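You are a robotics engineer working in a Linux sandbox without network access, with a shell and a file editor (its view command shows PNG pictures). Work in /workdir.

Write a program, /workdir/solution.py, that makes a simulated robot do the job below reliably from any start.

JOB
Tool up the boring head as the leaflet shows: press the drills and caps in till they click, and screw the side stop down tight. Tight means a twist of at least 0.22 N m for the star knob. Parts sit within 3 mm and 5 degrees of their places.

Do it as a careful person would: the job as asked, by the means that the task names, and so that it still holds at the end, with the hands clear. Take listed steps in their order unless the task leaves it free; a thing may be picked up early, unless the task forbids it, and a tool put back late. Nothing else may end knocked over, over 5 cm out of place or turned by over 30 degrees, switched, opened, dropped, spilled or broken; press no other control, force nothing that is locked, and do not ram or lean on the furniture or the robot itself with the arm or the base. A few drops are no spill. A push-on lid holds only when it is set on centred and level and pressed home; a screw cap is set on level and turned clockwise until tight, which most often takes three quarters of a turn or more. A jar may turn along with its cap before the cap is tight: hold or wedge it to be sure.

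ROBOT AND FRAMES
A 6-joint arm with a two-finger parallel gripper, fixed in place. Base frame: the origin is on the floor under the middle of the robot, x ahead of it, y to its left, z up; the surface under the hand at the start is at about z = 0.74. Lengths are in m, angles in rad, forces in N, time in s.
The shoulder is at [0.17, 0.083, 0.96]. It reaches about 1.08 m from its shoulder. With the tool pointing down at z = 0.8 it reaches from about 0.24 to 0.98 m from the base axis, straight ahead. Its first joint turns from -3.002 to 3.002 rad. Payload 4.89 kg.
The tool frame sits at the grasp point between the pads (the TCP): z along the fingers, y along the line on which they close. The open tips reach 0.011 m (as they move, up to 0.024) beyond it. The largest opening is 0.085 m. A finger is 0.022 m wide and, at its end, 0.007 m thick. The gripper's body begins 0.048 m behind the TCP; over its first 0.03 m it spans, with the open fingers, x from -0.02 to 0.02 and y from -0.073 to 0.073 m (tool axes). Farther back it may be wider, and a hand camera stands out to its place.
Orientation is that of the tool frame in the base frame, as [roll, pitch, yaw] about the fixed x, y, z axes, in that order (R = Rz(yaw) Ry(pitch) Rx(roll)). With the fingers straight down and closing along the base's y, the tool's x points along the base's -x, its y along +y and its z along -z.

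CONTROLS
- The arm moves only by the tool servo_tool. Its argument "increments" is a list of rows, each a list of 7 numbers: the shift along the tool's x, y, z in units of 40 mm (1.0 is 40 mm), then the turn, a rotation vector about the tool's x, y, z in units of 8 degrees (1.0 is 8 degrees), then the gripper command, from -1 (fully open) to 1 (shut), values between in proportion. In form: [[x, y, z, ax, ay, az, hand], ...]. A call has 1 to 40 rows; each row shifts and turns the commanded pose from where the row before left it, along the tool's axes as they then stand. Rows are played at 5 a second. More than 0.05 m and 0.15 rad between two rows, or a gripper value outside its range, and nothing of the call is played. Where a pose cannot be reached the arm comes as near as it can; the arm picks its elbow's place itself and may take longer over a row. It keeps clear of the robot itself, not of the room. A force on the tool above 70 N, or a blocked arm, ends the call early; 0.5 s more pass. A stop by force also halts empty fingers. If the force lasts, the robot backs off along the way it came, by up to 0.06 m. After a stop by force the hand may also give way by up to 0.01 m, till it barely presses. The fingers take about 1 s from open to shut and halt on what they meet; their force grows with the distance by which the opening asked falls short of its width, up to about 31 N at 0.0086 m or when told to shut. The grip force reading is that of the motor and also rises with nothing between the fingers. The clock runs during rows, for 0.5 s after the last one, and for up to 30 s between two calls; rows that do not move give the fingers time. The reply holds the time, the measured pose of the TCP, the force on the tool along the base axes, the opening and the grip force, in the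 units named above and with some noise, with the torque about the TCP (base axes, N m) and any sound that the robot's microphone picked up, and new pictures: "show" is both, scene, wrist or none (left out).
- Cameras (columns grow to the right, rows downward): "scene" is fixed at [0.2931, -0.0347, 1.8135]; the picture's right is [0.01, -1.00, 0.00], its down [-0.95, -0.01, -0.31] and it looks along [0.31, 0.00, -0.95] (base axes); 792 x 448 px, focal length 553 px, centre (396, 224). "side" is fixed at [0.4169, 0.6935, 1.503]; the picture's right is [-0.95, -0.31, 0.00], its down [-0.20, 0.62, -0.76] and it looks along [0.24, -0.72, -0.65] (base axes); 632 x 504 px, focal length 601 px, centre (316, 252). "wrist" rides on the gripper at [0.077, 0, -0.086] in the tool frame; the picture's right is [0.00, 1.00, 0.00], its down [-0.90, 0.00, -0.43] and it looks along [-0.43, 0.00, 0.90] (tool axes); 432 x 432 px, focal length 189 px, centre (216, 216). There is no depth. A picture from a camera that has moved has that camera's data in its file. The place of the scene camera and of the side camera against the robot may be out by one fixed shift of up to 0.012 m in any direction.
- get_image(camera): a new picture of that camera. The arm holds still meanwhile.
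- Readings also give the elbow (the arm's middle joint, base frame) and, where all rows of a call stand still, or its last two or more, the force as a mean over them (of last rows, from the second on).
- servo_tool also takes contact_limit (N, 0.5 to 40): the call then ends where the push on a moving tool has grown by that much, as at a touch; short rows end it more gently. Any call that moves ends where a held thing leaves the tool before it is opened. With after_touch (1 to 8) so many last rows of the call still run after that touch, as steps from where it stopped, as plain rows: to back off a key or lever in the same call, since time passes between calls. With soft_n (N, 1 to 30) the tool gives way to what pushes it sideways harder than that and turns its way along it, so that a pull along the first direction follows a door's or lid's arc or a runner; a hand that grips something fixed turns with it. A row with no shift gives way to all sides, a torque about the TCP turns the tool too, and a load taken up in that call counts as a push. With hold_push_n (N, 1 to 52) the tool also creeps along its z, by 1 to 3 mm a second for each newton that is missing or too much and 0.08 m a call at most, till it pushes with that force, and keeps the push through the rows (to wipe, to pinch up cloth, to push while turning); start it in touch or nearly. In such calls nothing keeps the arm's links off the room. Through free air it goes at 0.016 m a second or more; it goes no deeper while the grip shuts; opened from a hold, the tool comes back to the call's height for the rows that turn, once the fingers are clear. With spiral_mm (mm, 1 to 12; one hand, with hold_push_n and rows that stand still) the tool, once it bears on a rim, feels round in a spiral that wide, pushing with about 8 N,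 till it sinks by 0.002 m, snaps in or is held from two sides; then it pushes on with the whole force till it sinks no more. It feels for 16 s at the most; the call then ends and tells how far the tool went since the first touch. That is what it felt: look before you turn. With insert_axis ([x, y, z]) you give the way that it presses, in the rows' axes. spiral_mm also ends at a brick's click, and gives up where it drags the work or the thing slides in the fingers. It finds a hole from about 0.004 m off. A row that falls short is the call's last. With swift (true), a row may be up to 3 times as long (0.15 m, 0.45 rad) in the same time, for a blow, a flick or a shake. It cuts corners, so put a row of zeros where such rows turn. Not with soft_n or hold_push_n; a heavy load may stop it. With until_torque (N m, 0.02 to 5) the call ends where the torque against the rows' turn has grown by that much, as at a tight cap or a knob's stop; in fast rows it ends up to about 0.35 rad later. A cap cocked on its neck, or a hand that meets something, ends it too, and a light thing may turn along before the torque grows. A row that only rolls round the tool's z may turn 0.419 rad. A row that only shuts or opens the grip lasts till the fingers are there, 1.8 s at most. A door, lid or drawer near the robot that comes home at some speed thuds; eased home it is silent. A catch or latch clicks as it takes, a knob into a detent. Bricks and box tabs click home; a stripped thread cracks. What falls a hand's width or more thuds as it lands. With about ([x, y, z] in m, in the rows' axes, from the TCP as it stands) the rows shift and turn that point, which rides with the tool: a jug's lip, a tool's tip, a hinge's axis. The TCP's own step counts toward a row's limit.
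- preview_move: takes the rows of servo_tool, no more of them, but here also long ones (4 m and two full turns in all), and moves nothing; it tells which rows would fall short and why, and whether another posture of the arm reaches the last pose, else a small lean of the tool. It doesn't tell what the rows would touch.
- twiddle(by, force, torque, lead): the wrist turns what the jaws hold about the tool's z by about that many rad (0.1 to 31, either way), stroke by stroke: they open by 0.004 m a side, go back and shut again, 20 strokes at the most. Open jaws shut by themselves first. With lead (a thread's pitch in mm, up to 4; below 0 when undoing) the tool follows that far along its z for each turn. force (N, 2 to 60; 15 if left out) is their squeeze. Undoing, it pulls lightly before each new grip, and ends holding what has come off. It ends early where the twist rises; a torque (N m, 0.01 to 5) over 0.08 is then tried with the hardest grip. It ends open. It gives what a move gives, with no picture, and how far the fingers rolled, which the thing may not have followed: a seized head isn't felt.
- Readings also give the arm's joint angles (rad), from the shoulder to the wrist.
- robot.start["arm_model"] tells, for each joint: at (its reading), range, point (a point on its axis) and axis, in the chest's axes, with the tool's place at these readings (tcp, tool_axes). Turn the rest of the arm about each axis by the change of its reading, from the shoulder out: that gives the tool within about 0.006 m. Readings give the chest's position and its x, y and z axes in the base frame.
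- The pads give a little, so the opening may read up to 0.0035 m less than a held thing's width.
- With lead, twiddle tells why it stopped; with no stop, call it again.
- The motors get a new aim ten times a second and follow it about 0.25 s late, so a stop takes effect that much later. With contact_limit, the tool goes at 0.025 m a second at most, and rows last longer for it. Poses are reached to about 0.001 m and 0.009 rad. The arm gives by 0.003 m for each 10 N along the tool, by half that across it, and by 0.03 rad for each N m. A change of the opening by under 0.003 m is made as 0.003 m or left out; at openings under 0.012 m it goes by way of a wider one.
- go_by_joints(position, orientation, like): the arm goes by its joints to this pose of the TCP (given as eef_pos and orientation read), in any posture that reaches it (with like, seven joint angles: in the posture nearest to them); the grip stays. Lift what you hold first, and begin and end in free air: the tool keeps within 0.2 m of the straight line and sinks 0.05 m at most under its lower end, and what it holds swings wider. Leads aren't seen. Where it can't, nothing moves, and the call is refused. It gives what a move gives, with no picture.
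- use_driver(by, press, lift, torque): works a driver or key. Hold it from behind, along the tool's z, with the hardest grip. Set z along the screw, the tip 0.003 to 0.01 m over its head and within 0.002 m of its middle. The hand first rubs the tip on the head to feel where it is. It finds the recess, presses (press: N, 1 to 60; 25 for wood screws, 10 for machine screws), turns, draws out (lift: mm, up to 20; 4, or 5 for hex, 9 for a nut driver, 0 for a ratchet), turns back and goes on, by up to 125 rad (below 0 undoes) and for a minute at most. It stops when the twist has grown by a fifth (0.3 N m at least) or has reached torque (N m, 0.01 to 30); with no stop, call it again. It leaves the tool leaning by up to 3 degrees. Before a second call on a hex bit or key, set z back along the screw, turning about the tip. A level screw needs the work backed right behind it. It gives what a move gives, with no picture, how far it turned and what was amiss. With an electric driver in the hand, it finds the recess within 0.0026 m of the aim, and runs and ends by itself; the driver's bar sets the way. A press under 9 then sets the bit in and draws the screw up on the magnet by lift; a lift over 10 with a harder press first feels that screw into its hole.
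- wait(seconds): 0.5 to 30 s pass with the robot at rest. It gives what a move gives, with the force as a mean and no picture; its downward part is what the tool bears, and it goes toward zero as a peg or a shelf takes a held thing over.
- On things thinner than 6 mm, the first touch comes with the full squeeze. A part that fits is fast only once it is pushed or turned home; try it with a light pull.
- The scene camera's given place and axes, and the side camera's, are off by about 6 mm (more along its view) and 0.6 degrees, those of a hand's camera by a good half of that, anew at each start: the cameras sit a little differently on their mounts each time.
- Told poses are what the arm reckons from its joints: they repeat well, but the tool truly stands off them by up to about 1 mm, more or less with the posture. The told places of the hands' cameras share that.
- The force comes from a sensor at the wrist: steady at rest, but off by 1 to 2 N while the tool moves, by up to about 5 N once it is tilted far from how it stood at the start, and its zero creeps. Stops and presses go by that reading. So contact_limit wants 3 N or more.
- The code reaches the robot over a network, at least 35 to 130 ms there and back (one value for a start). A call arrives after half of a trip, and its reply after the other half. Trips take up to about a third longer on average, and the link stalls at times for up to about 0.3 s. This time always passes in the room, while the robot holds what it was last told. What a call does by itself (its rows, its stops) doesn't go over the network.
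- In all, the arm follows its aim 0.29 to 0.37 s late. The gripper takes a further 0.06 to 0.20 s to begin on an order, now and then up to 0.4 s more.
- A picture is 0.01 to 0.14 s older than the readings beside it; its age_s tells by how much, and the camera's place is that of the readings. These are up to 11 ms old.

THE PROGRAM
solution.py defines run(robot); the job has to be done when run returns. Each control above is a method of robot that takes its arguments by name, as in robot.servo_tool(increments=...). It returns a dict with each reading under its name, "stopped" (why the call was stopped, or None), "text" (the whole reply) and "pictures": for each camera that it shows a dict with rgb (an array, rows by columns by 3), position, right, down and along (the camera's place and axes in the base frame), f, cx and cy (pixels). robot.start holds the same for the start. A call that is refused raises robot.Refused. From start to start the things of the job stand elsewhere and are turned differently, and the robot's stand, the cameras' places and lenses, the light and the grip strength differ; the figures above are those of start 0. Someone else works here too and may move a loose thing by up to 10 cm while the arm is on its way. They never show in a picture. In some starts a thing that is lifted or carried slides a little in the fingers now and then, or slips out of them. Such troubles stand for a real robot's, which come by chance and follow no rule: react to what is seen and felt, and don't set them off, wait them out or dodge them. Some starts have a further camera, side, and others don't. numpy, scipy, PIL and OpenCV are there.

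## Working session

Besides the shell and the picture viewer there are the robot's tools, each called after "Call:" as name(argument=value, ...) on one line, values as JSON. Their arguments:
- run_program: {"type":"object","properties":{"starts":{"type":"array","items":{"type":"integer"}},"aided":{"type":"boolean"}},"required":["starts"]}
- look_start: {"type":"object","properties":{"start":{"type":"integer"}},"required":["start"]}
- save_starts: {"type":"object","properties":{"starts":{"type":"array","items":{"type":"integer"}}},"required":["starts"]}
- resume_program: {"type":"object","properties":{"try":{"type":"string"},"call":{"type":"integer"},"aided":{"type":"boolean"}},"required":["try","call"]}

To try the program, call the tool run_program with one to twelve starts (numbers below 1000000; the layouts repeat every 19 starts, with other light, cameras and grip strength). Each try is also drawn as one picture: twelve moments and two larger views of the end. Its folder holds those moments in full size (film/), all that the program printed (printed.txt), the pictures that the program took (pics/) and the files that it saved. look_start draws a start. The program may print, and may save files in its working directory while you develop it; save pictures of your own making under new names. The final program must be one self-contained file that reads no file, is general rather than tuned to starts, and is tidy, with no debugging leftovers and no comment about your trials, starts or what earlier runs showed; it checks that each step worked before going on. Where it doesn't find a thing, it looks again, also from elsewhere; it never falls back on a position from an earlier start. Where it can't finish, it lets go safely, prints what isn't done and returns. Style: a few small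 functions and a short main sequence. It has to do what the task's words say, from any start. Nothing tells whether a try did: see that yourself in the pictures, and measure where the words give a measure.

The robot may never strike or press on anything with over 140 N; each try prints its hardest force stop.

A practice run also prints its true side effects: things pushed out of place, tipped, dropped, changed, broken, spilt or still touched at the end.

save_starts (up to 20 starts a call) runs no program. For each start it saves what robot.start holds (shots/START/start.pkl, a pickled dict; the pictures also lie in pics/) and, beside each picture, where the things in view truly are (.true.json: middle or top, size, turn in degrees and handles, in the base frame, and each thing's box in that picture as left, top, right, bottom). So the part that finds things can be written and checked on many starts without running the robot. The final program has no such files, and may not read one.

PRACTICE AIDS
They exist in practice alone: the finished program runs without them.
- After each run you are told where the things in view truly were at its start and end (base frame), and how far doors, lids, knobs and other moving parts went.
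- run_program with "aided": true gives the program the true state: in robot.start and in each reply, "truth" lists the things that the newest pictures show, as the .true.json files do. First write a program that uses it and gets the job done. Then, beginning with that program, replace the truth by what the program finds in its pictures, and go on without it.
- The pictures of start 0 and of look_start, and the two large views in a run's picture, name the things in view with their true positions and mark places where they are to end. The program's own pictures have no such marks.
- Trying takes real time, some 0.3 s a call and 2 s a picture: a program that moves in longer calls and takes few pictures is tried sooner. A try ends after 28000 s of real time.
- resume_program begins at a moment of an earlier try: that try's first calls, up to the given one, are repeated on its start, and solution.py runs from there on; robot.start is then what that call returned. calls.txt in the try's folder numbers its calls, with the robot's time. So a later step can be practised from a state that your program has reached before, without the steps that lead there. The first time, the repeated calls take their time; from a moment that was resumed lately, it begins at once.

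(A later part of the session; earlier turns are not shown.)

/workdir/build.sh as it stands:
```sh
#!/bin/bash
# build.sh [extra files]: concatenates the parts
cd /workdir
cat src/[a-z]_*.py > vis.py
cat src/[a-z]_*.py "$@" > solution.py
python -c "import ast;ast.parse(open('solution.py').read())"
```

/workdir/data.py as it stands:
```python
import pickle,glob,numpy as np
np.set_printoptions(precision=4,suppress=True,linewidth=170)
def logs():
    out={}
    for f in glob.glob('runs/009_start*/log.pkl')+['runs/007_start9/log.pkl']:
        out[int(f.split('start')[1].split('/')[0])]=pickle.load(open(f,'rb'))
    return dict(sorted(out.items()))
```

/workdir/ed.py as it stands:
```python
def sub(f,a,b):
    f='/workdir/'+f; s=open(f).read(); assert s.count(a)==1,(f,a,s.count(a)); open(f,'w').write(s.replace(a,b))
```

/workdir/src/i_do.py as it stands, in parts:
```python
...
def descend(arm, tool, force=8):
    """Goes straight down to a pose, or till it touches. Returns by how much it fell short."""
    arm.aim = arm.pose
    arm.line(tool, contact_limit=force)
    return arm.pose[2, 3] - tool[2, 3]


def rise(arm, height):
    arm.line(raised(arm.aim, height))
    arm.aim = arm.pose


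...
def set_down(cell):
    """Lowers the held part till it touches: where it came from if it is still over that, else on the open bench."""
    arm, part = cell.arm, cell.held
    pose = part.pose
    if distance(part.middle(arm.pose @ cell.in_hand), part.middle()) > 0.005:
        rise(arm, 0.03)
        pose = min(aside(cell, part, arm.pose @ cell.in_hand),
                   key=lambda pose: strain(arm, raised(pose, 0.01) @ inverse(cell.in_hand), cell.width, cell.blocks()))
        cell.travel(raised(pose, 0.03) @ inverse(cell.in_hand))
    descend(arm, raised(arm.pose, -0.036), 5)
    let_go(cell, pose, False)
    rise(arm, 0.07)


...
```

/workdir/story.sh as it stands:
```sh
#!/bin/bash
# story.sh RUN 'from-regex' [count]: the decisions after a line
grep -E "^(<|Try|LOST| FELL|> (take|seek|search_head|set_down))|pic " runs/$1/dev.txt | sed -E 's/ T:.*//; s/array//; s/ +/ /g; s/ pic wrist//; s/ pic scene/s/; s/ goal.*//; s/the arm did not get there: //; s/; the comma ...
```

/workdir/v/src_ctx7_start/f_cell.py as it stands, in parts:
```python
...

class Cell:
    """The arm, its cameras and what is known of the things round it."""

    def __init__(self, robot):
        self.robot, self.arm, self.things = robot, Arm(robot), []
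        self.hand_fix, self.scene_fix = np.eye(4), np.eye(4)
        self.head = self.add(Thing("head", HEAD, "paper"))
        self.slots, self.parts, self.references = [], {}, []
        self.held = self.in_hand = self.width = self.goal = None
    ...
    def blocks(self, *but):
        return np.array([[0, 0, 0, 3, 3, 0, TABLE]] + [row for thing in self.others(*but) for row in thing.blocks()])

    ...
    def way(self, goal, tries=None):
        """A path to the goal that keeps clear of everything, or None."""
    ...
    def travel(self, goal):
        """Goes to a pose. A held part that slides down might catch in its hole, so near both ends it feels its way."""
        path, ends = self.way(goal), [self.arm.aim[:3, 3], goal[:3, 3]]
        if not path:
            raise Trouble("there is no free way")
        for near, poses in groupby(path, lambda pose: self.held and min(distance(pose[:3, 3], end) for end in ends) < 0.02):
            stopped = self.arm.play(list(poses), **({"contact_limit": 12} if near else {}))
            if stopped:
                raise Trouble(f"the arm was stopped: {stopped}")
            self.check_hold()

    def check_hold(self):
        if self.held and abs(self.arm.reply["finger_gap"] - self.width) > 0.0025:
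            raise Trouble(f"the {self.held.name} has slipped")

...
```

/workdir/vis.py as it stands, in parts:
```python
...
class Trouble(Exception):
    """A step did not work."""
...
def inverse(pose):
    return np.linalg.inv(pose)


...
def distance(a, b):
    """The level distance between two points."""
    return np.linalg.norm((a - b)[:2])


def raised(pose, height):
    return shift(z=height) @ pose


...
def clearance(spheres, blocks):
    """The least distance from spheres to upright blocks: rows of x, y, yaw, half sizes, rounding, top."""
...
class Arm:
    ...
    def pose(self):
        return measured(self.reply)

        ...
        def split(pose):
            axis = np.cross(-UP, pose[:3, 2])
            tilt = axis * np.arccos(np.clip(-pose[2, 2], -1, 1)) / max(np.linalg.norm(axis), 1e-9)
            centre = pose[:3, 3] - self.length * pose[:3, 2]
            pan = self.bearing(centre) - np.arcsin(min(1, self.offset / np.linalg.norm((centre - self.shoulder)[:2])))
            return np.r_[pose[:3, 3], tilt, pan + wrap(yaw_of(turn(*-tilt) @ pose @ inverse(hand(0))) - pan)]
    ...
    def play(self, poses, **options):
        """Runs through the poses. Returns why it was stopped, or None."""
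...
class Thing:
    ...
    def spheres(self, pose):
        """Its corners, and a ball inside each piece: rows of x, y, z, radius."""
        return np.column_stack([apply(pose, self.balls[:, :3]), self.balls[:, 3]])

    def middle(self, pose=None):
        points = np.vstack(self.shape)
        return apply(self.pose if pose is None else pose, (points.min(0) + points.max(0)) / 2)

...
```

```bash
cd /workdir; export OMP_NUM_THREADS=1; sed -n '60,100p' t_plan.py; timeout 500 python t_plan.py 2>&1 | cut -c1-420 | tail -30
```

```text
        t=cell.add(dbg.mk(n,p))
        if n=='rack': cell.slots+=[p@shift(*sl-SHANK*UP) for sl in SLOTS]
        elif any(n==j[0] for j in LEAFLET): cell.parts[n]=t
    return cell
if __name__=='__main__':
  for s in C:
    cell=cell_from(s,C[s]); t0=time.time()
    out=[(n[:2]+n.split()[1][0]+':'+chain_of(cell,n)) for n,*_ in LEAFLET]
    print(s,' '.join(out[:1]+[o for o in out[1:6] if 'NOWAY' in o or 'FAIL' in o]+out[6:]),round(time.time()-t0))
0 thb:[0,0 w19 r10,10 z133] fic:[0,0 w33 r7,10 z91][-35,55 w20 r10,8 z77][0,0 w20 r10,8 z133] sec:[45,-45 w20 r10,8 z198][0,0 w20 r10,8 z133] sis:[0,0 w44 r12,10 z133] stk:[0,0 w36 r24,21 z152] 24
1 thb:[0,0 w19 r10,10 z134] fic:[24,24 w20 r10,10 z74][-35,55 w20 r11,8 z90][0,0 w20 r10,8 z134] sec:[12,12 w32 r11,11 z198][-35,55 w20 r11,8 z90][0,0 w20 r10,8 z134] sis:[0,0 w44 r12,10 z133] stk:[0,0 w36 r24,21 z153] 25
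2 thb:[0,0 w19 r10,10 z134] fic:[45,-45 w20 r10,8 z79][0,0 w20 r10,8 z134] sec:[45,-45 w20 r10,8 z79][0,0 w20 r10,8 z134] sis:[0,0 w44 r12,10 z133] stk:[24,24 w36 r24,24 z86][0,0 w36 r25,21 z153] 6
3 thb:[12,12 w19 r10,10 z135] fic:[35,-55 w20 r9,8 z89][12,12 w20 r10,10 z221] sec:[45,-45 w20 r10,8 z79][12,12 w20 r10,9 z221] sis:[0,0 w44 r12,10 z133] stk:[24,24 w36 r24,23 z86][0,0 w36 r25,21 z153] 6
5 thb:[0,0 w19 r10,10 z134] fic:[-35,55 w20 r10,8 z89][0,0 w20 r10,8 z134] sec:[-35,55 w20 r9,8 z77][0,0 w20 r10,8 z134] sis:[12,12 w44 r7,10 z135] stk:[0,0 w36 r24,23 z153] 5
6 thb:[0,0 w19 r10,9 z134] fic:[0,0 w20 r10,10 z197][-35,55 w20 r11,8 z78][0,0 w20 r10,8 z134] sec:[0,0 w20 r10,10 z58][-35,55 w20 r11,8 z78][0,0 w20 r10,8 z134] sis:[0,0 w44 r12,10 z134] stk:[12,12 w36 r6,24 z71][0,0 w36 r25,21 z153] 35
8 thb:[0,0 w19 r10,10 z134] fic:[-45,45 w20 r10,8 z80][0,0 w20 r10,8 z134] sec:[45,-45 w20 r10,8 z233][0,0 w20 r10,8 z134] sis:[0,0 w44 r12,10 z134] stk:[0,0 w36 r7,21 z153] 6
9 thb:[12,12 w19 r9,10 z136] fic:[45,-45 w20 r10,8 z80][12,12 w20 r10,10 z222] sec:[45,-45 w20 r10,8 z80][12,12 w20 r10,9 z136] sis:[35,35 w44 r12,12 z72][0,0 w44 r14,10 z134] stk:[12,12 w36 r7,25 z72][0,0 w36 r26,14 z154] 7
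11 thb:[0,0 w19 r10,10 z134] fic:[12,12 w20 r10,11 z74][-35,55 w20 r11,8 z78][0,0 w20 r10,8 z134] sec:[0,0 w20 r6,11 z72][-35,55 w20 r11,8 z78][0,0 w20 r10,8 z134] sis:[0,0 w44 r12,10 z134] stk:[0,0 w36 r24,21 z153] 26
13 thb:[0,0 w19 r10,10 z134] fic:[0,0 w20 r10,11 z72][45,-45 w20 r11,8 z80][0,0 w20 r10,8 z134] sec:[0,0 w20 r10,11 z72][-35,55 w20 r11,8 z78][0,0 w20 r10,8 z134] sis:[0,0 w44 r12,10 z134] stk:[12,12 w36 r5,24 z72][0,0 w36 r26,21 z153] 27
15 thb:[0,0 w19 r10,10 z134] fic:[45,-45 w20 r10,8 z233][0,0 w20 r10,8 z134] sec:[45,-45 w20 r10,8 z93][0,0 w20 r10,8 z134] sis:[0,0 w44 r12,10 z134] stk:[0,0 w36 r8,23 z154] 8
16 thb:[12,12 w19 r9,10 z135] fic:[-12,-12 w20 r10,10 z74][-35,55 w20 r11,8 z77][0,0 w20 r10,8 z134] sec:[12,12 w20 r10,10 z199][-35,55 w20 r11,8 z90][0,0 w20 r10,8 z134] sis:[0,0 w44 r12,10 z133] stk:[0,0 w36 r24,21 z153] 20
17 thb:[12,12 w19 r9,10 z135] fic:[12,12 w35 r11,11 z73][-35,55 w20 r11,8 z77][0,0 w20 r10,8 z134] sec:[45,-45 w20 r10,8 z79][0,0 w20 r10,8 z134] sis:[0,0 w44 r12,10 z133] stk:[24,24 w36 r24,24 z86][0,0 w36 r25,14 z153] 13
```

Call:
run_program(starts=[133,134,135,136,137,138,139,140,141,142,143,144], aided=true)

```text
start 133: the program ran to its end; ended at 168 s after 83 calls; force stops 0; side effects: none; picture: runs/024_start133/film.png
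truly, at the start (base frame, m): side stop middle [0.539, -0.009, 0.754], turned -24.0 degrees; thick black drill middle [0.75, 0.244, 0.786], turned -90.0 degrees; medium orange drill middle [0.75, -0.302, 0.786], turned -90.0 degrees; blanking cap middle [0.764, 0.153, 0.75], turned 39.0 degrees; thin orange drill middle [0.75, 0.202, 0.786], turned -90.0 degrees; thin black drill middle [0.75, -0.386, 0.786], turned -90.0 degrees; blanking cap middle [0.611, -0.071, 0.75], turned 56.0 degrees; medium black drill middle [0.75, 0.328, 0.786], turned -90.0 degrees; thick orange drill middle [0.75, -0.344, 0.786], turned -90.0 degrees; star knob middle [0.574, -0.14, 0.756], turned 132.0 degrees
truly, at the end (base frame, m): side stop middle [0.539, -0.009, 0.754], turned -24.0 degrees; thick black drill middle [0.555, 0.099, 0.779], turned 118.0 degrees; medium orange drill middle [0.75, -0.302, 0.786], turned -90.0 degrees; blanking cap middle [0.764, 0.153, 0.75], turned 39.0 degrees; thin orange drill middle [0.75, 0.202, 0.786], turned -90.0 degrees; thin black drill middle [0.75, -0.386, 0.786], turned -90.0 degrees; blanking cap middle [0.611, -0.071, 0.75], turned 56.0 degrees; medium black drill middle [0.75, 0.328, 0.786], turned -90.0 degrees; thick orange drill middle [0.75, -0.344, 0.786], turned -90.0 degrees; star knob middle [0.574, -0.14, 0.756], turned 132.0 degrees
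the arm was stopped: stopped in row 3: the force on the tool changed by as much as was asked; the commanded pose now lies on the row's line, as far along as the tool got.
Try 11: the arm was stopped: stopped in row 6: the force on the tool changed by as much as was asked; the commanded pose now lies on the row's line, as far along as the tool got.
Try 12: the thick black drill has slipped.
Try 13: the arm was stopped: stopped in row 4: the force on the tool changed by as much as was asked; the commanded pose now lies on the row's line, as far along as the tool got.
Try 14: the thick black drill has slipped.
Try 15: the thick black drill has slipped.
Try 16: the thick black drill has slipped.
Stopped: 16 tries failed. Not fitted: thick black drill, thick orange drill, medium orange drill, medium black drill, thin orange drill, thin black drill, first cap, second cap, side stop, star knob.

start 134: the program ran to its end; ended at 776 s after 268 calls; force stops 0; side effects: none; picture: runs/024_start134/film.png
truly, at the start (base frame, m): side stop middle [0.725, 0.116, 0.754], turned 30.0 degrees; thick black drill middle [0.9, 0.294, 0.786], turned -90.0 degrees; medium orange drill middle [0.9, -0.252, 0.786], turned -90.0 degrees; blanking cap middle [0.984, 0.267, 0.75], turned -115.0 degrees; thin orange drill middle [0.9, 0.252, 0.786], turned -90.0 degrees; thin black drill middle [0.9, -0.336, 0.786], turned -90.0 degrees; blanking cap middle [0.978, -0.006, 0.75], turned -123.0 degrees; medium black drill middle [0.9, 0.378, 0.786], turned -90.0 degrees; thick orange drill middle [0.9, -0.294, 0.786], turned -90.0 degrees; star knob middle [0.791, -0.392, 0.756], turned 76.0 degrees
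truly, at the end (base frame, m): side stop middle [0.875, -0.139, 0.812], turned -90.0 degrees; thick black drill middle [0.875, 0.14, 0.84], turned -91.0 degrees; medium orange drill middle [0.875, 0.108, 0.84], turned -15.0 degrees; blanking cap middle [0.875, 0.076, 0.817], turned -130.0 degrees; thin orange drill middle [0.875, 0.044, 0.84], turned -89.0 degrees; thin black drill middle [0.875, 0.012, 0.84], turned -15.0 degrees; blanking cap middle [0.875, -0.02, 0.817], turned -148.0 degrees; medium black drill middle [0.875, -0.052, 0.84], turned -14.0 degrees; thick orange drill middle [0.875, -0.084, 0.84], turned -89.0 degrees; star knob middle [0.875, -0.147, 0.832], turned -14.0 degrees; leaflet middle [1.173, -0.179, 0.873], turned -82.0 degrees
Try 1: the first cap is not where it was.
The head is tooled up.

start 135: the program ran to its end; ended at 1203 s after 465 calls; force stops 0; side effects: none; picture: runs/024_start135/film.png
truly, at the start (base frame, m): side stop middle [0.646, 0.045, 0.754], turned -37.0 degrees; thick black drill middle [0.9, 0.294, 0.786], turned -90.0 degrees; medium orange drill middle [0.9, -0.252, 0.786], turned -90.0 degrees; blanking cap middle [0.783, 0.297, 0.75], turned 87.0 degrees; thin orange drill middle [0.9, 0.252, 0.786], turned -90.0 degrees; thin black drill middle [0.9, -0.336, 0.786], turned -90.0 degrees; blanking cap middle [0.819, -0.5, 0.75], turned -3.0 degrees; medium black drill middle [0.9, 0.378, 0.786], turned -90.0 degrees; thick orange drill middle [0.9, -0.294, 0.786], turned -90.0 degrees; star knob middle [0.99, -0.286, 0.756], turned 169.0 degrees
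truly, at the end (base frame, m): side stop middle [0.875, -0.139, 0.812], turned -90.0 degrees; thick black drill middle [0.875, 0.14, 0.84], turned -91.0 degrees; medium orange drill middle [0.875, 0.108, 0.84], turned 178.0 degrees; blanking cap middle [0.875, 0.076, 0.817], turned 82.0 degrees; thin orange drill middle [0.875, 0.044, 0.84], turned -89.0 degrees; thin black drill middle [0.875, 0.012, 0.84], turned 143.0 degrees; blanking cap middle [0.875, -0.02, 0.817], turned 44.0 degrees; medium black drill middle [0.875, -0.052, 0.84], turned -14.0 degrees; thick orange drill middle [0.875, -0.084, 0.84], turned -155.0 degrees; star knob middle [0.876, -0.146, 0.832], turned 82.0 degrees; leaflet middle [1.156, -0.189, 0.873], turned -91.0 degrees
e arm was stopped: stopped in row 19: the held thing left the tool; the commanded pose is now the measured one.
Try 2: the arm was stopped: stopped in row 11: the held thing left the tool; the commanded pose is now the measured one.
Try 1: the arm was stopped: stopped in row 24: the held thing left the tool; the commanded pose is now the measured one.
Try 1: the arm was stopped: stopped in row 10: the held thing left the tool; the commanded pose is now the measured one.
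Try 2: the first cap is not properly in the fingers.
Try 3: the arm was stopped: stopped in row 21: the held thing left the tool; the commanded pose is now the measured one.
Try 1: the arm was stopped: stopped in row 22: the held thing left the tool; the commanded pose is now the measured one.
Try 2: the second cap is not properly in the fingers.
Try 3: the second cap is not properly in the fingers.
The head is tooled up.

start 136: the program ran to its end; ended at 1081 s after 434 calls; force stops 0; side effects: none; picture: runs/024_start136/film.png
truly, at the start (base frame, m): side stop middle [0.73, 0.318, 0.754], turned -168.0 degrees; thick black drill middle [0.9, 0.394, 0.786], turned -90.0 degrees; medium orange drill middle [0.9, -0.152, 0.786], turned -90.0 degrees; blanking cap middle [0.72, 0.115, 0.75], turned -63.0 degrees; thin orange drill middle [0.9, 0.352, 0.786], turned -90.0 degrees; thin black drill middle [0.9, -0.236, 0.786], turned -90.0 degrees; blanking cap middle [1.0, -0.002, 0.75], turned -80.0 degrees; medium black drill middle [0.9, 0.478, 0.786], turned -90.0 degrees; thick orange drill middle [0.9, -0.194, 0.786], turned -90.0 degrees; star knob middle [1.013, -0.157, 0.756], turned 13.0 degrees
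truly, at the end (base frame, m): side stop middle [0.875, -0.039, 0.812], turned -90.0 degrees; thick black drill middle [0.875, 0.24, 0.84], turned -90.0 degrees; medium orange drill middle [0.875, 0.208, 0.84], turned -32.0 degrees; blanking cap middle [0.875, 0.08, 0.817], turned 85.0 degrees; thin orange drill middle [0.875, 0.144, 0.84], turned -91.0 degrees; thin black drill middle [0.875, 0.112, 0.84], turned 1.0 degrees; blanking cap middle [0.875, 0.176, 0.817], turned 42.0 degrees; medium black drill middle [0.875, 0.048, 0.84], turned -31.0 degrees; thick orange drill middle [0.875, 0.016, 0.84], turned -90.0 degrees; star knob middle [0.875, -0.045, 0.832], turned 157.0 degrees; leaflet middle [1.169, -0.075, 0.873], turned -96.0 degrees
l; the commanded pose is now the measured one.
Try 1: the arm was stopped: stopped in row 40: the held thing left the tool; the commanded pose is now the measured one.
Try 2: the first cap is not properly in the fingers.
Try 1: the arm was stopped: stopped in row 5: the held thing left the tool; the commanded pose is now the measured one.
Try 2: the arm was stopped: stopped in row 40: the held thing left the tool; the commanded pose is now the measured one.
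Try 3: the second cap is not properly in the fingers.
Try 4: the arm was stopped: stopped in row 28: the held thing left the tool; the commanded pose is now the measured one.
Try 1: the arm was stopped: stopped in row 25: the held thing left the tool; the commanded pose is now the measured one.
Try 2: the arm was stopped: stopped in row 7: the held thing left the tool; the commanded pose is now the measured one.
The head is tooled up.

start 137: the program ran to its end; ended at 1364 s after 503 calls; force stops 0; side effects: none; picture: runs/024_start137/film.png
truly, at the start (base frame, m): side stop middle [0.868, -0.005, 0.754], turned -17.0 degrees; thick black drill middle [0.8, 0.294, 0.786], turned -90.0 degrees; medium orange drill middle [0.8, -0.252, 0.786], turned -90.0 degrees; blanking cap middle [0.884, 0.231, 0.75], turned -141.0 degrees; thin orange drill middle [0.8, 0.252, 0.786], turned -90.0 degrees; thin black drill middle [0.8, -0.336, 0.786], turned -90.0 degrees; blanking cap middle [0.675, -0.175, 0.75], turned 55.0 degrees; medium black drill middle [0.8, 0.378, 0.786], turned -90.0 degrees; thick orange drill middle [0.8, -0.294, 0.786], turned -90.0 degrees; star knob middle [0.892, -0.205, 0.756], turned 93.0 degrees
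truly, at the end (base frame, m): side stop middle [0.775, -0.139, 0.812], turned -90.0 degrees; thick black drill middle [0.775, 0.14, 0.84], turned 135.0 degrees; medium orange drill middle [0.775, 0.108, 0.84], turned 179.0 degrees; blanking cap middle [0.775, 0.076, 0.817], turned -142.0 degrees; thin orange drill middle [0.775, 0.044, 0.84], turned 151.0 degrees; thin black drill middle [0.775, 0.012, 0.84], turned 179.0 degrees; blanking cap middle [0.775, -0.02, 0.817], turned -105.0 degrees; medium black drill middle [0.775, -0.052, 0.84], turned 153.0 degrees; thick orange drill middle [0.775, -0.084, 0.84], turned -72.0 degrees; star knob middle [0.776, -0.146, 0.832], turned 82.0 degrees; leaflet middle [1.066, -0.209, 0.873], turned -94.0 degrees
topped: stopped in row 12: the held thing left the tool; the commanded pose is now the measured one.
Try 1: the arm was stopped: stopped in row 25: the held thing left the tool; the commanded pose is now the measured one.
Try 2: there is no way to grip the first cap.
Try 3: the first cap is not properly in the fingers.
Try 4: there is no way to grip the first cap.
Try 5: the first cap is not properly in the fingers.
Try 6: the first cap is not properly in the fingers.
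Try 7: the fingers met something beside the first cap.
Try 1: the arm was stopped: stopped in row 20: the held thing left the tool; the commanded pose is now the measured one.
Try 2: the second cap is not properly in the fingers.
Try 3: the second cap is not properly in the fingers.
Try 4: the arm was stopped: stopped in row 20: the held thing left the tool; the commanded pose is now the measured one.
The head is tooled up.

start 138: the program ran to its end; ended at 702 s after 237 calls; force stops 0; side effects: none; picture: runs/024_start138/film.png
truly, at the start (base frame, m): side stop middle [0.676, -0.017, 0.754], turned -79.0 degrees; thick black drill middle [0.8, 0.294, 0.786], turned -90.0 degrees; medium orange drill middle [0.8, -0.252, 0.786], turned -90.0 degrees; blanking cap middle [0.694, 0.277, 0.75], turned 128.0 degrees; thin orange drill middle [0.8, 0.252, 0.786], turned -90.0 degrees; thin black drill middle [0.8, -0.336, 0.786], turned -90.0 degrees; blanking cap middle [0.67, -0.339, 0.75], turned -178.0 degrees; medium black drill middle [0.8, 0.378, 0.786], turned -90.0 degrees; thick orange drill middle [0.8, -0.294, 0.786], turned -90.0 degrees; star knob middle [0.627, -0.253, 0.756], turned -158.0 degrees
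truly, at the end (base frame, m): side stop middle [0.775, -0.139, 0.812], turned -90.0 degrees; thick black drill middle [0.775, 0.14, 0.84], turned -90.0 degrees; medium orange drill middle [0.775, 0.108, 0.84], turned 177.0 degrees; blanking cap middle [0.775, 0.076, 0.817], turned -115.0 degrees; thin orange drill middle [0.775, 0.044, 0.84], turned -90.0 degrees; thin black drill middle [0.775, 0.012, 0.84], turned 178.0 degrees; blanking cap middle [0.775, -0.02, 0.817], turned 70.0 degrees; medium black drill middle [0.775, -0.052, 0.84], turned -61.0 degrees; thick orange drill middle [0.775, -0.084, 0.84], turned -165.0 degrees; star knob middle [0.774, -0.147, 0.832], turned -61.0 degrees; leaflet middle [1.028, -0.226, 0.873], turned -86.0 degrees
The head is tooled up.

start 139: the program ran to its end; ended at 813 s after 283 calls; force stops 0; side effects: none; picture: runs/024_start139/film.png
truly, at the start (base frame, m): side stop middle [0.72, 0.139, 0.754], turned -138.0 degrees; thick black drill middle [0.85, 0.294, 0.786], turned -90.0 degrees; medium orange drill middle [0.85, -0.252, 0.786], turned -90.0 degrees; blanking cap middle [0.948, 0.09, 0.75], turned -107.0 degrees; thin orange drill middle [0.85, 0.252, 0.786], turned -90.0 degrees; thin black drill middle [0.85, -0.336, 0.786], turned -90.0 degrees; blanking cap middle [0.689, -0.016, 0.75], turned -178.0 degrees; medium black drill middle [0.85, 0.378, 0.786], turned -90.0 degrees; thick orange drill middle [0.85, -0.294, 0.786], turned -90.0 degrees; star knob middle [0.772, 0.04, 0.756], turned 8.0 degrees
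truly, at the end (base frame, m): side stop middle [0.825, -0.14, 0.812], turned -90.0 degrees; thick black drill middle [0.825, 0.14, 0.84], turned -91.0 degrees; medium orange drill middle [0.825, 0.108, 0.84], turned -15.0 degrees; blanking cap middle [0.825, 0.076, 0.817], turned -87.0 degrees; thin orange drill middle [0.825, 0.044, 0.84], turned -89.0 degrees; thin black drill middle [0.825, 0.012, 0.84], turned -16.0 degrees; blanking cap middle [0.825, -0.02, 0.817], turned -105.0 degrees; medium black drill middle [0.825, -0.052, 0.84], turned -62.0 degrees; thick orange drill middle [0.825, -0.084, 0.84], turned -88.0 degrees; star knob middle [0.824, -0.145, 0.832], turned -134.0 degrees; leaflet middle [1.009, -0.174, 0.873], turned -97.0 degrees
The head is tooled up.

start 140: the program ran to its end; ended at 751 s after 254 calls; force stops 0; side effects: none; picture: runs/024_start140/film.png
truly, at the start (base frame, m): side stop middle [0.742, 0.364, 0.754], turned -179.0 degrees; thick black drill middle [0.9, 0.394, 0.786], turned -90.0 degrees; medium orange drill middle [0.9, -0.152, 0.786], turned -90.0 degrees; blanking cap middle [0.784, 0.033, 0.75], turned -160.0 degrees; thin orange drill middle [0.9, 0.352, 0.786], turned -90.0 degrees; thin black drill middle [0.9, -0.236, 0.786], turned -90.0 degrees; blanking cap middle [0.771, -0.04, 0.75], turned -113.0 degrees; medium black drill middle [0.9, 0.478, 0.786], turned -90.0 degrees; thick orange drill middle [0.9, -0.194, 0.786], turned -90.0 degrees; star knob middle [0.995, 0.054, 0.756], turned 13.0 degrees
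truly, at the end (base frame, m): side stop middle [0.875, -0.039, 0.812], turned -90.0 degrees; thick black drill middle [0.875, 0.24, 0.84], turned -89.0 degrees; medium orange drill middle [0.875, 0.208, 0.84], turned 1.0 degrees; blanking cap middle [0.875, 0.08, 0.817], turned -139.0 degrees; thin orange drill middle [0.875, 0.144, 0.84], turned -89.0 degrees; thin black drill middle [0.875, 0.112, 0.84], turned 1.0 degrees; blanking cap middle [0.875, 0.176, 0.817], turned -131.0 degrees; medium black drill middle [0.875, 0.048, 0.84], turned -14.0 degrees; thick orange drill middle [0.875, 0.016, 0.84], turned -90.0 degrees; star knob middle [0.874, -0.045, 0.832], turned -137.0 degrees; leaflet middle [1.185, -0.049, 0.873], turned -88.0 degrees
The head is tooled up.

start 141: the program ran to its end; ended at 748 s after 265 calls; force stops 0; side effects: none; picture: runs/024_start141/film.png
truly, at the start (base frame, m): side stop middle [0.667, 0.27, 0.754], turned 78.0 degrees; thick black drill middle [0.8, 0.344, 0.786], turned -90.0 degrees; medium orange drill middle [0.8, -0.202, 0.786], turned -90.0 degrees; blanking cap middle [0.7, 0.104, 0.75], turned -8.0 degrees; thin orange drill middle [0.8, 0.302, 0.786], turned -90.0 degrees; thin black drill middle [0.8, -0.286, 0.786], turned -90.0 degrees; blanking cap middle [0.694, -0.163, 0.75], turned 119.0 degrees; medium black drill middle [0.8, 0.428, 0.786], turned -90.0 degrees; thick orange drill middle [0.8, -0.244, 0.786], turned -90.0 degrees; star knob middle [0.843, -0.024, 0.756], turned 17.0 degrees
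truly, at the end (base frame, m): side stop middle [0.775, -0.089, 0.812], turned -90.0 degrees; thick black drill middle [0.775, 0.19, 0.84], turned -92.0 degrees; medium orange drill middle [0.775, 0.158, 0.84], turned -165.0 degrees; blanking cap middle [0.775, 0.03, 0.817], turned 2.0 degrees; thin orange drill middle [0.775, 0.094, 0.84], turned -89.0 degrees; thin black drill middle [0.775, 0.062, 0.84], turned -165.0 degrees; blanking cap middle [0.775, 0.126, 0.817], turned 55.0 degrees; medium black drill middle [0.775, -0.002, 0.84], turned -60.0 degrees; thick orange drill middle [0.775, -0.034, 0.84], turned -150.0 degrees; star knob middle [0.775, -0.095, 0.832], turned 156.0 degrees; leaflet middle [1.01, -0.119, 0.873], turned -87.0 degrees
Try 1: the first cap is not where it was.
Try 1: the arm was stopped: stopped in row 14: the held thing left the tool; the commanded pose is now the measured one.
The head is tooled up.

start 142: the program ran to its end; ended at 914 s after 322 calls; force stops 0; side effects: none; picture: runs/024_start142/film.png
truly, at the start (base frame, m): side stop middle [1.032, 0.3, 0.754], turned -6.0 degrees; thick black drill middle [0.95, 0.244, 0.786], turned -90.0 degrees; medium orange drill middle [0.95, -0.302, 0.786], turned -90.0 degrees; blanking cap middle [0.801, 0.149, 0.75], turned 38.0 degrees; thin orange drill middle [0.95, 0.202, 0.786], turned -90.0 degrees; thin black drill middle [0.95, -0.386, 0.786], turned -90.0 degrees; blanking cap middle [0.841, -0.172, 0.75], turned 27.0 degrees; medium black drill middle [0.95, 0.328, 0.786], turned -90.0 degrees; thick orange drill middle [0.95, -0.344, 0.786], turned -90.0 degrees; star knob middle [0.87, -0.039, 0.756], turned -166.0 degrees
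truly, at the end (base frame, m): side stop middle [0.925, -0.19, 0.812], turned -90.0 degrees; thick black drill middle [0.925, 0.09, 0.84], turned -89.0 degrees; medium orange drill middle [0.925, 0.058, 0.84], turned -145.0 degrees; blanking cap middle [0.925, 0.026, 0.817], turned -148.0 degrees; thin orange drill middle [0.925, -0.006, 0.84], turned -90.0 degrees; thin black drill middle [0.925, -0.038, 0.84], turned 16.0 degrees; blanking cap middle [0.925, -0.07, 0.817], turned -147.0 degrees; medium black drill middle [0.925, -0.102, 0.84], turned -12.0 degrees; thick orange drill middle [0.925, -0.134, 0.84], turned -90.0 degrees; star knob middle [0.926, -0.195, 0.832], turned 152.0 degrees; leaflet middle [1.158, -0.295, 0.873], turned -100.0 degrees
Try 1: the medium orange drill has slipped.
Try 1: the arm was stopped: stopped in row 5: the held thing left the tool; the commanded pose is now the measured one.
Try 2: the side stop has slipped.
Try 3: the side stop has slipped.
The head is tooled up.

start 143: the program ran to its end; ended at 169 s after 83 calls; force stops 0; side effects: none; picture: runs/024_start143/film.png
truly, at the start (base frame, m): side stop middle [0.801, 0.415, 0.754], turned -15.0 degrees; thick black drill middle [0.8, 0.244, 0.786], turned -90.0 degrees; medium orange drill middle [0.8, -0.302, 0.786], turned -90.0 degrees; blanking cap middle [0.878, -0.066, 0.75], turned -153.0 degrees; thin orange drill middle [0.8, 0.202, 0.786], turned -90.0 degrees; thin black drill middle [0.8, -0.386, 0.786], turned -90.0 degrees; blanking cap middle [0.604, -0.148, 0.75], turned 138.0 degrees; medium black drill middle [0.8, 0.328, 0.786], turned -90.0 degrees; thick orange drill middle [0.8, -0.344, 0.786], turned -90.0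 degrees; star knob middle [0.824, -0.533, 0.756], turned -20.0 degrees
truly, at the end (base frame, m): side stop middle [0.801, 0.415, 0.754], turned -15.0 degrees; thick black drill middle [0.609, 0.121, 0.749], turned -77.0 degrees; medium orange drill middle [0.8, -0.302, 0.786], turned -90.0 degrees; blanking cap middle [0.878, -0.066, 0.75], turned -153.0 degrees; thin orange drill middle [0.8, 0.202, 0.786], turned -90.0 degrees; thin black drill middle [0.8, -0.386, 0.786], turned -90.0 degrees; blanking cap middle [0.604, -0.148, 0.75], turned 138.0 degrees; medium black drill middle [0.8, 0.328, 0.786], turned -90.0 degrees; thick orange drill middle [0.8, -0.344, 0.786], turned -90.0 degrees; star knob middle [0.824, -0.533, 0.756], turned -20.0 degrees
s slipped.
Try 4: the thick black drill has slipped.
Try 5: the arm was stopped: stopped in row 12: the force on the tool changed by as much as was asked; the commanded pose now lies on the row's line, as far along as the tool got.
Try 6: the thick black drill has slipped.
Try 7: the thick black drill has slipped.
Try 8: the thick black drill has slipped.
Try 9: the thick black drill has slipped.
Try 10: the thick black drill has slipped.
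Try 11: the thick black drill has slipped.
Try 12: the thick black drill has slipped.
Try 13: the thick black drill has slipped.
Try 14: the thick black drill has slipped.
Try 15: the thick black drill has slipped.
Try 16: the thick black drill has slipped.
Stopped: 16 tries failed. Not fitted: thick black drill, thick orange drill, medium orange drill, medium black drill, thin orange drill, thin black drill, first cap, second cap, side stop, star knob.

start 144: the program ran to its end; ended at 752 s after 256 calls; force stops 0; side effects: none; picture: runs/024_start144/film.png
truly, at the start (base frame, m): side stop middle [0.562, 0.024, 0.754], turned -7.0 degrees; thick black drill middle [0.8, 0.294, 0.786], turned -90.0 degrees; medium orange drill middle [0.8, -0.252, 0.786], turned -90.0 degrees; blanking cap middle [0.9, 0.42, 0.75], turned 152.0 degrees; thin orange drill middle [0.8, 0.252, 0.786], turned -90.0 degrees; thin black drill middle [0.8, -0.336, 0.786], turned -90.0 degrees; blanking cap middle [0.83, -0.208, 0.75], turned 82.0 degrees; medium black drill middle [0.8, 0.378, 0.786], turned -90.0 degrees; thick orange drill middle [0.8, -0.294, 0.786], turned -90.0 degrees; star knob middle [0.894, -0.245, 0.756], turned 87.0 degrees
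truly, at the end (base frame, m): side stop middle [0.775, -0.139, 0.812], turned -90.0 degrees; thick black drill middle [0.775, 0.14, 0.84], turned -89.0 degrees; medium orange drill middle [0.775, 0.108, 0.84], turned 179.0 degrees; blanking cap middle [0.775, 0.076, 0.817], turned 68.0 degrees; thin orange drill middle [0.775, 0.044, 0.84], turned -88.0 degrees; thin black drill middle [0.775, 0.012, 0.84], turned -164.0 degrees; blanking cap middle [0.775, -0.02, 0.817], turned 87.0 degrees; medium black drill middle [0.775, -0.052, 0.84], turned -44.0 degrees; thick orange drill middle [0.775, -0.084, 0.84], turned -166.0 degrees; star knob middle [0.775, -0.147, 0.832], turned 6.0 degrees; leaflet middle [1.048, -0.154, 0.873], turned -94.0 degrees
The head is tooled up.
```

```bash
cd /workdir; grep -n -A42 "^> take thick black" runs/024_start133/dev.txt | head -64 | cut -c1-250; echo; grep -n -A16 "^> take thick black" runs/024_start143/dev.txt | head -24 | cut -c1-250
```

```text
47:> take thick black drill
48-  29 servo n=11  t=80 p=[0.7524, 0.2454, 0.8601] err=[0.6, 0.5, -0.9] a=0.003 gap=35.5 F=[0, -1, 0]  
49-> still_there thick black drill
50-  30 pic wrist
51-< still_there 1.0 (array([0.7518, 0.2449, 0.786 ]), 0)
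52-  31 servo n=2 {'contact_limit': 8} t=83 p=[0.7515, 0.2452, 0.7892] err=[-0.3, 0.3, 0.2] a=0.003 gap=35.5 F=[0, -1, 1]  
53-  32 servo n=1  t=85 p=[0.7515, 0.2452, 0.7894] err=[-0.3, 0.3, 0.4] a=0.004 gap=18.9 F=[0, -1, 1]  
54-  33 servo n=1  t=86 p=[0.752, 0.2448, 0.8196] err=[0.2, -0.1, 0.6] a=0.003 gap=18.9 F=[0, 0, -1]   T:inhand err tool[2.0, 1.3, 0.2] tilt 0 yaw -90.0
55-  34 servo n=1 {'contact_limit': 12} t=87 p=[0.7319, 0.2445, 0.8199] err=[-0.4, -0.2, 0.3] a=0.002 gap=18.9 F=[0, 0, -2]   T:inhand err tool[1.7, 1.4, 0.5] tilt 0 yaw -90.0
56-  35 servo n=40  t=96 p=[0.6874, 0.0895, 0.8747] err=[-0.9, -0.5, -0.8] a=0.018 gap=14.7 F=[-5, -1, -2]   T:inhand err tool[4.5, -0.5, 37.3] tilt 2 yaw 106.0
57-< bring TROUBLE the thick black drill has slipped
58-Try 1: the thick black drill has slipped.
59-> recover 
60-  36 servo n=1  t=96 p=[0.6876, 0.0897, 0.8747] err=[0.2, 0.2, 0.0] a=0.002 gap=14.7 F=[-5, -1, -2]   T:inhand err tool[4.4, -0.6, 37.3] tilt 2 yaw 106.0
61-> set_down 
62-  37 servo n=1  t=97 p=[0.6882, 0.09, 0.9051] err=[0.8, 0.5, 0.4] a=0.018 gap=14.7 F=[0, 0, -1]   T:inhand err tool[3.9, -0.9, 36.7] tilt 1 yaw 106.0
63-  38 servo n=1 {'contact_limit': 12} t=99 p=[0.67, 0.0897, 0.905] err=[0.2, -0.2, -0.1] a=0.002 gap=14.7 F=[0, 0, -1]   T:inhand err tool[4.5, 0.1, 36.6] tilt 1 yaw 106.0
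64-< set_down TROUBLE the thick black drill has slipped
65-< recover TROUBLE the thick black drill has slipped
66-Try 2: the thick black drill has slipped.
67-> recover 
68-  39 servo n=1  t=100 p=[0.6701, 0.0897, 0.9051] err=[0.1, 0.0, 0.1] a=0.000 gap=14.7 F=[0, 0, -1]   T:inhand err tool[4.5, 0.0, 36.7] tilt 1 yaw 106.0
69-> set_down 
70-  40 servo n=1  t=101 p=[0.6698, 0.0898, 0.9348] err=[-0.2, 0.1, -0.2] a=0.002 gap=14.7 F=[1, -1, -1]   T:inhand err tool[4.2, -0.5, 36.4] tilt 1 yaw 106.0
71-  41 servo n=1 {'contact_limit': 12} t=102 p=[0.6514, 0.0893, 0.9356] err=[-0.0, -0.4, 0.8] a=0.002 gap=14.7 F=[0, 0, -1]   T:inhand err tool[4.8, -0.3, 37.2] tilt 1 yaw 106.0
72-< set_down TROUBLE the thick black drill has slipped
73-< recover TROUBLE the thick black drill has slipped
74-Try 3: the thick black drill has slipped.
75-> recover 
76-  42 servo n=1  t=103 p=[0.6515, 0.0896, 0.9354] err=[0.1, 0.3, -0.2] a=0.000 gap=14.7 F=[0, 0, -1]   T:inhand err tool[4.4, -0.4, 37.0] tilt 1 yaw 106.0
77-> set_down 
78-  43 servo n=1  t=104 p=[0.6514, 0.0896, 0.9654] err=[0.0, 0.3, -0.2] a=0.002 gap=14.7 F=[0, -1, -1]   T:inhand err tool[4.5, -0.2, 37.0] tilt 1 yaw 106.0
79-  44 servo n=1 {'contact_limit': 12} t=105 p=[0.6331, 0.0897, 0.9654] err=[0.0, 0.2, 0.0] a=0.002 gap=14.7 F=[0, 0, -1]   T:inhand err tool[4.5, 0.0, 37.0] tilt 1 yaw 106.0
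80-< set_down TROUBLE the thick black drill has slipped
81-< recover TROUBLE the thick black drill has slipped
82-Try 4: the thick black drill has slipped.
83-> recover 
84-  45 servo n=1  t=106 p=[0.6332, 0.0897, 0.9654] err=[0.1, 0.0, 0.0] a=0.000 gap=14.7 F=[0, 0, -1]   T:inhand err tool[4.4, -0.0, 37.0] tilt 1 yaw 106.0
85-> set_down 
86-  46 servo n=1  t=107 p=[0.6334, 0.0898, 0.9956] err=[0.3, 0.1, 0.2] a=0.000 gap=14.7 F=[1, 0, 0]   T:inhand err tool[4.3, -0.2, 37.2] tilt 1 yaw 106.0
87-  47 servo n=13 {'contact_limit': 12} t=116 p=[0.6137, 0.0898, 0.8195] err=[-1.0, 0.1, 5.0] a=0.000 gap=14.7 F=[0, -1, 0] row 13: TOUCH  T:inhand err tool[4.2, -0.5, 37.1] tilt 0 yaw 106.0
88-< set_down TROUBLE the arm was stopped: stopped in row 13: the force on the tool changed by as much as was asked; the commanded pose now lies on the row's line, as far along as the tool got
89-< recover TROUBLE the arm was stopped: stopped in row 13: the force on the tool changed by as much as was asked; the commanded pose now lies on the row's line, as far along as the tool got

47:> take thick black drill
48-  29 servo n=11  t=81 p=[0.7998, 0.2457, 0.8606] err=[-0.5, 1.0, -0.4] a=0.004 gap=34.4 F=[0, 0, 0]  
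49-> still_there thick black drill
50-  30 pic wrist
51-< still_there 1.0 (array([0.8003, 0.2447, 0.786 ]), 0)
52-  31 servo n=2 {'contact_limit': 8} t=84 p=[0.8002, 0.2445, 0.7892] err=[-0.1, -0.2, 0.2] a=0.004 gap=34.4 F=[0, -1, 2]  
53-  32 servo n=1  t=86 p=[0.8001, 0.2445, 0.7892] err=[-0.2, -0.2, 0.2] a=0.004 gap=18.8 F=[-1, -1, 2]  
54-  33 servo n=1  t=87 p=[0.7996, 0.2443, 0.8197] err=[-0.7, -0.4, 0.7] a=0.004 gap=18.8 F=[0, -1, -1]   T:inhand err tool[0.7, 0.7, 0.5] tilt 0 yaw -90.0
55-  34 servo n=1 {'contact_limit': 12} t=88 p=[0.7813, 0.2444, 0.8191] err=[0.9, 0.1, -0.6] a=0.000 gap=18.8 F=[0, -1, -1]   T:inhand err tool[0.7, 0.4, -0.1] tilt 0 yaw -90.0
56-  35 servo n=24  t=94 p=[0.7369, 0.0908, 0.8728] err=[-1.6, 0.6, -1.1] a=0.022 gap=15.2 F=[-9, 0, 2]   T:inhand err tool[-5.6, 2.6, 41.6] tilt 32 yaw -89.0
57-< bring TROUBLE the thick black drill has slipped
58-Try 1: the thick black drill has slipped.
59-> recover 
60-  36 servo n=1  t=95 p=[0.7369, 0.0908, 0.8728] err=[0.0, 0.0, 0.0] a=0.001 gap=15.2 F=[-9, 0, 1]   T:inhand err tool[-5.6, 2.6, 41.6] tilt 32 yaw -89.0
61-> set_down 
62-  37 servo n=1  t=96 p=[0.738, 0.09, 0.9032] err=[1.1, -0.8, 0.4] a=0.026 gap=14.4 F=[-1, 0, -1]   T:inhand err tool[-6.0, 0.8, 42.0] tilt 31 yaw -88.0
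63-  38 servo n=1 {'contact_limit': 12} t=97 p=[0.7201, 0.0903, 0.9033] err=[0.3, 0.3, 0.1] a=0.000 gap=14.4 F=[0, -1, -1]   T:inhand err tool[-5.7, 0.9, 42.1] tilt 31 yaw -88.0
```

```bash
cd /workdir; python - <<'E'
from ed import sub
sub('src/f_cell.py','''        """Goes to a pose. A held part that slides down might catch in its hole, so near both ends it feels its way."""
        path, ends = self.way(goal), [self.arm.aim[:3, 3], goal[:3, 3]]
        if not path:
            raise Trouble("there is no free way")
        for near, poses in groupby(path, lambda pose: self.held and min(distance(pose[:3, 3], end) for end in ends) < 0.02):
            stopped = self.arm.play(list(poses), **({"contact_limit": 12} if near else {}))
            if stopped:
                raise Trouble(f"the arm was stopped: {stopped}")
            self.check_hold()
''','''        """Goes to a pose. A held part may slide down in the fingers, so it feels its way down and over things."""
        def risky(step):
            sinks = step[1][2, 3] < step[0][2, 3] - 0.001
            return self.held and (sinks or clearance(self.held.spheres(raised(step[1] @ self.in_hand, -SLIDE)), things) < 0.02)
        path, things = self.way(goal), self.blocks()[1:]
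        if not path:
            raise Trouble("there is no free way")
        for feel, steps in groupby(zip([self.arm.aim] + path, path), risky):
            stopped = self.arm.play([pose for _, pose in steps], **({"contact_limit": 12} if feel else {}))
            if stopped:
                raise Trouble(stopped.split(": ", 1)[-1].split(";")[0])
            self.check_hold()
''')
sub('src/f_cell.py','''class Cell:''','''SLIDE = 0.04


class Cell:''')
sub('src/i_do.py','''    pose = part.pose
    if distance(part.middle(arm.pose @ cell.in_hand), part.middle()) > 0.005:
        rise(arm, 0.03)
''','''    pose, cell.width = part.pose, arm.reply["finger_gap"]
    if distance(part.middle(arm.pose @ cell.in_hand), part.middle()) > 0.005:
        rise(arm, 0.03 + SLIDE)
''')
sub('src/i_do.py','''        cell.travel(raised(pose, 0.03) @ inverse(cell.in_hand))
    descend(arm, raised(arm.pose, -0.036), 5)''','''        cell.travel(raised(pose, 0.03 + SLIDE) @ inverse(cell.in_hand))
    descend(arm, raised(arm.pose, -0.036 - SLIDE), 5)''')
E
./story.sh 024_start137 'take first cap' 95; echo; ./story.sh 024_start135 'take first cap' 45
```

```text
> take first cap| 169|< still_there 1.0 (([0.8844, 0.2317, 0.75 ]), 90)| 180| 182|< settle 0.8356 (([ 0.6061, -0.044 , 0.75 ]), 90)|< locate (([ 0.6061, -0.044 , 0.75 ]), 90)|< last=False leans 35 55 width 20.0 open 36.0|> take first cap| 184|< still_there 1.0 (([ 0.6062, -0.0442, 0.75 ]), 90)|< last=True leans 0 0 width 19.8 open 35.8|> take first cap| 198|< still_there 1.0 (([ 0.8008, -0.2515, 0.763 ]), 0)|Try 1: the arm was stopped: stopped in row 25: the held thing left the tool| 207| 209| 211|< settle 0.8077 (([ 0.6348, -0.0196, 0.756 ]), 180)|< locate (([ 0.6348, -0.0196, 0.756 ]), 180)|< last=False leans 0 0 width 19.8 open 35.8|>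 take first cap| 213|< still_there 1.0 (([ 0.6348, -0.0196, 0.756 ]), 180)| 222| 224|< settle 0.7999 (([ 0.606 , -0.0424, 0.756 ]), 180)|< locate (([ 0.606 , -0.0424, 0.756 ]), 180)|< next_move X|Try 2: there is no way to grip the first cap.| 227| 229|< settle 0.8056 (([ 0.6057, -0.0432, 0.756 ]), 0)|< locate (([ 0.6057, -0.0432, 0.756 ]), 0)|< last=True leans 0 0 width 19.8 open 35.8|> take first cap| 231|< still_there 1.0 (([ 0.6057, -0.0432, 0.756 ]), 0)|Try 3: the first cap is not properly in the fingers.|> set_down | 239| 241|< settle 0.8284 (([ 0.6055, -0.0424, 0.756 ]), 180)|< locate (([ 0.6055, -0.0424, 0.756 ]), 180)|< next_move X|Try 4: there is no way to grip the first cap.| 244| 247|< settle 0.8069 (([ 0.6064, -0.0432, 0.756 ]), 0)|< locate (([ 0.6064, -0.0432, 0.756 ]), 0)|< last=True leans 0 0 width 19.8 open 35.8|> take first cap| 249|< still_there 1.0 (([ 0.6064, -0.0432, 0.756 ]), 0)|Try 5: the first cap is not properly in the fingers.|> set_down | 257| 259|< settle 0.7479 (([ 0.6068, -0.0424, 0.756 ]), 0)|< locate (([ 0.6068, -0.0424, 0.756 ]), 0)|< last=True leans 0 0 width 19.8 open 35.8|> take first cap| 261|< still_there 1.0 (([ 0.6068, -0.0424, 0.756 ]), 0)|Try 6: the first cap is not properly in the fingers.|> set_down | 269| 271|< settle 0.5296 (([ 0.6083, -0.048 , 0.7511]), 90)|< locate (([ 0.6083, -0.048 , 0.7511]), 90)|< last=False leans 45 45 width 20.0 open 36.0|> take first cap| 273|< still_there 1.0 (([ 0.6083, -0.048 , 0.7511]), 90)|< last=True leans 0 0 width 19.8 open 35.8|> take first cap| 284|< still_there 1.0 (([ 0.8008, -0.2515, 0.763 ]), 0)|Try 7: the fingers met something beside the first cap.| 288| 290|< settle 0.7908 (([ 0.8009, -0.2451, 0.772 ]), 90)|< locate (([ 0.8009, -0.2451, 0.772 ]), 90)|< last=False leans 45 45 width 20.0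 open 36.0|> take first cap| 292|< still_there 1.0 (([ 0.8009, -0.2451, 0.772 ]), 90)|< last=True leans 0 0 width 19.8 open 35.8|> take first cap| 304|< still_there 1.0 (([ 0.8008, -0.2515, 0.763 ]), 0)|< press -0.0019 (([0.7749, 0.0766, 0.8187]), 0)| 322| 324|

> take first cap| 188|< still_there 1.0 (([0.7841, 0.298 , 0.75 ]), 90)|Try 1: the arm was stopped: stopped in row 10: the held thing left the tool| 197| 199| 201|< settle 0.832 (([0.7377, 0.2945, 0.756 ]), 0)|< locate (([0.7377, 0.2945, 0.756 ]), 0)|< last=True leans 0 0 width 19.8 open 35.8|> take first cap| 203|< still_there 1.0 (([0.7377, 0.2943, 0.756 ]), 0)|Try 2: the first cap is not properly in the fingers.|> set_down | 211| 213|< settle 0.8235 (([0.7384, 0.2943, 0.756 ]), 180)|< locate (([0.7384, 0.2943, 0.756 ]), 180)|< last=False leans 45 45 width 20.0 open 36.0|> take first cap| 215|< still_there 1.0 (([0.7389, 0.2943, 0.756 ]), 180)| 226| 228|< settle 0.8921 (([0.7074, 0.239 , 0.75 ]), 90)|< locate (([0.7074, 0.239 , 0.75 ]), 90)|< last=False leans 35 55 width 20.0 open 36.0|> take first cap| 230|< still_there 1.0 (([0.7074, 0.2385, 0.75 ]), 90)|< last=True leans 0 0 width 19.8 open 35.8|> take first cap| 244|< still_there 1.0 (([ 0.9021, -0.2516, 0.763 ]), 0)|Try 3: the arm was stopped: stopped in row 21: the held thing left the tool| 253| 255| 257|< settle 0.8165 (([ 0.7475, -0.0547, 0.75 ]), 90)|< locate (([ 0.7475, -0.0547, 0.75 ]), 90)|< last=False leans 45 45 width 20.0 open 36.0|> take first cap| 259|< still_there 1.0 (([ 0.7475, -0.0547, 0.75 ]), 90)|
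```

```bash
cd /workdir; export OMP_NUM_THREADS=1; ./build.sh dev.py; cat tv.py; python tv.py 024_start137 "first cap" 209 211 227 229 244 247
```

```text
# tv.py RUN name n...: crops round the TRUE place of a thing, with masked evidence (+ bit evidence) and the believed pose
from dbg import *
run,name,*ns=sys.argv[1:]; L=load(run); ims=[]; S=200
for n in map(int,ns):
    l=L[n]; p=pic(l); T=things(l); th=next((t for t in T if t.name==name),None)
    tr=[t for t in l[9] or [] if t['name']==name or name[-3:]==t['name'][-3:]=='cap']
    if th and len(tr)>1: tr.sort(key=lambda t:np.linalg.norm(t['centre']-th.middle()))
    m=np.array(tr[0]['centre']) if tr else th.middle()
    cam,aff=p.window(np.array([m]),0.07,S); w=lambda a: cv2.warpAffine(a,aff,(S,S),flags=cv2.INTER_LINEAR|cv2.WARP_INVERSE_MAP)
    ev=masked([p],mk(name).paint,[t for t in T if t.name!=name])[0][1]
    g=cv2.cvtColor(((w(ev)+1)*127).astype(np.uint8),cv2.COLOR_GRAY2BGR)
    if th:
        for pc in th.pieces(): cv2.drawContours(g,cv2.findContours(cam.cover([pc]),cv2.RETR_LIST,cv2.CHAIN_APPROX_NONE)[0],-1,(0,0,255),1)
    im=cv2.convertScaleAbs(w(l[2]['rgb'][:,:,::-1].copy()),alpha=1.1); cv2.putText(im,str(n),(3,14),0,0.5,(0,255,255),1)
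    ims.append(np.vstack([im,g]))
while len(ims)>7 and len(ims)%7: ims.append(ims[0]*0)
cv2.imwrite('v/a.png',np.vstack([np.hstack(ims[i:i+7]) for i in range(0,len(ims),7)]))
```

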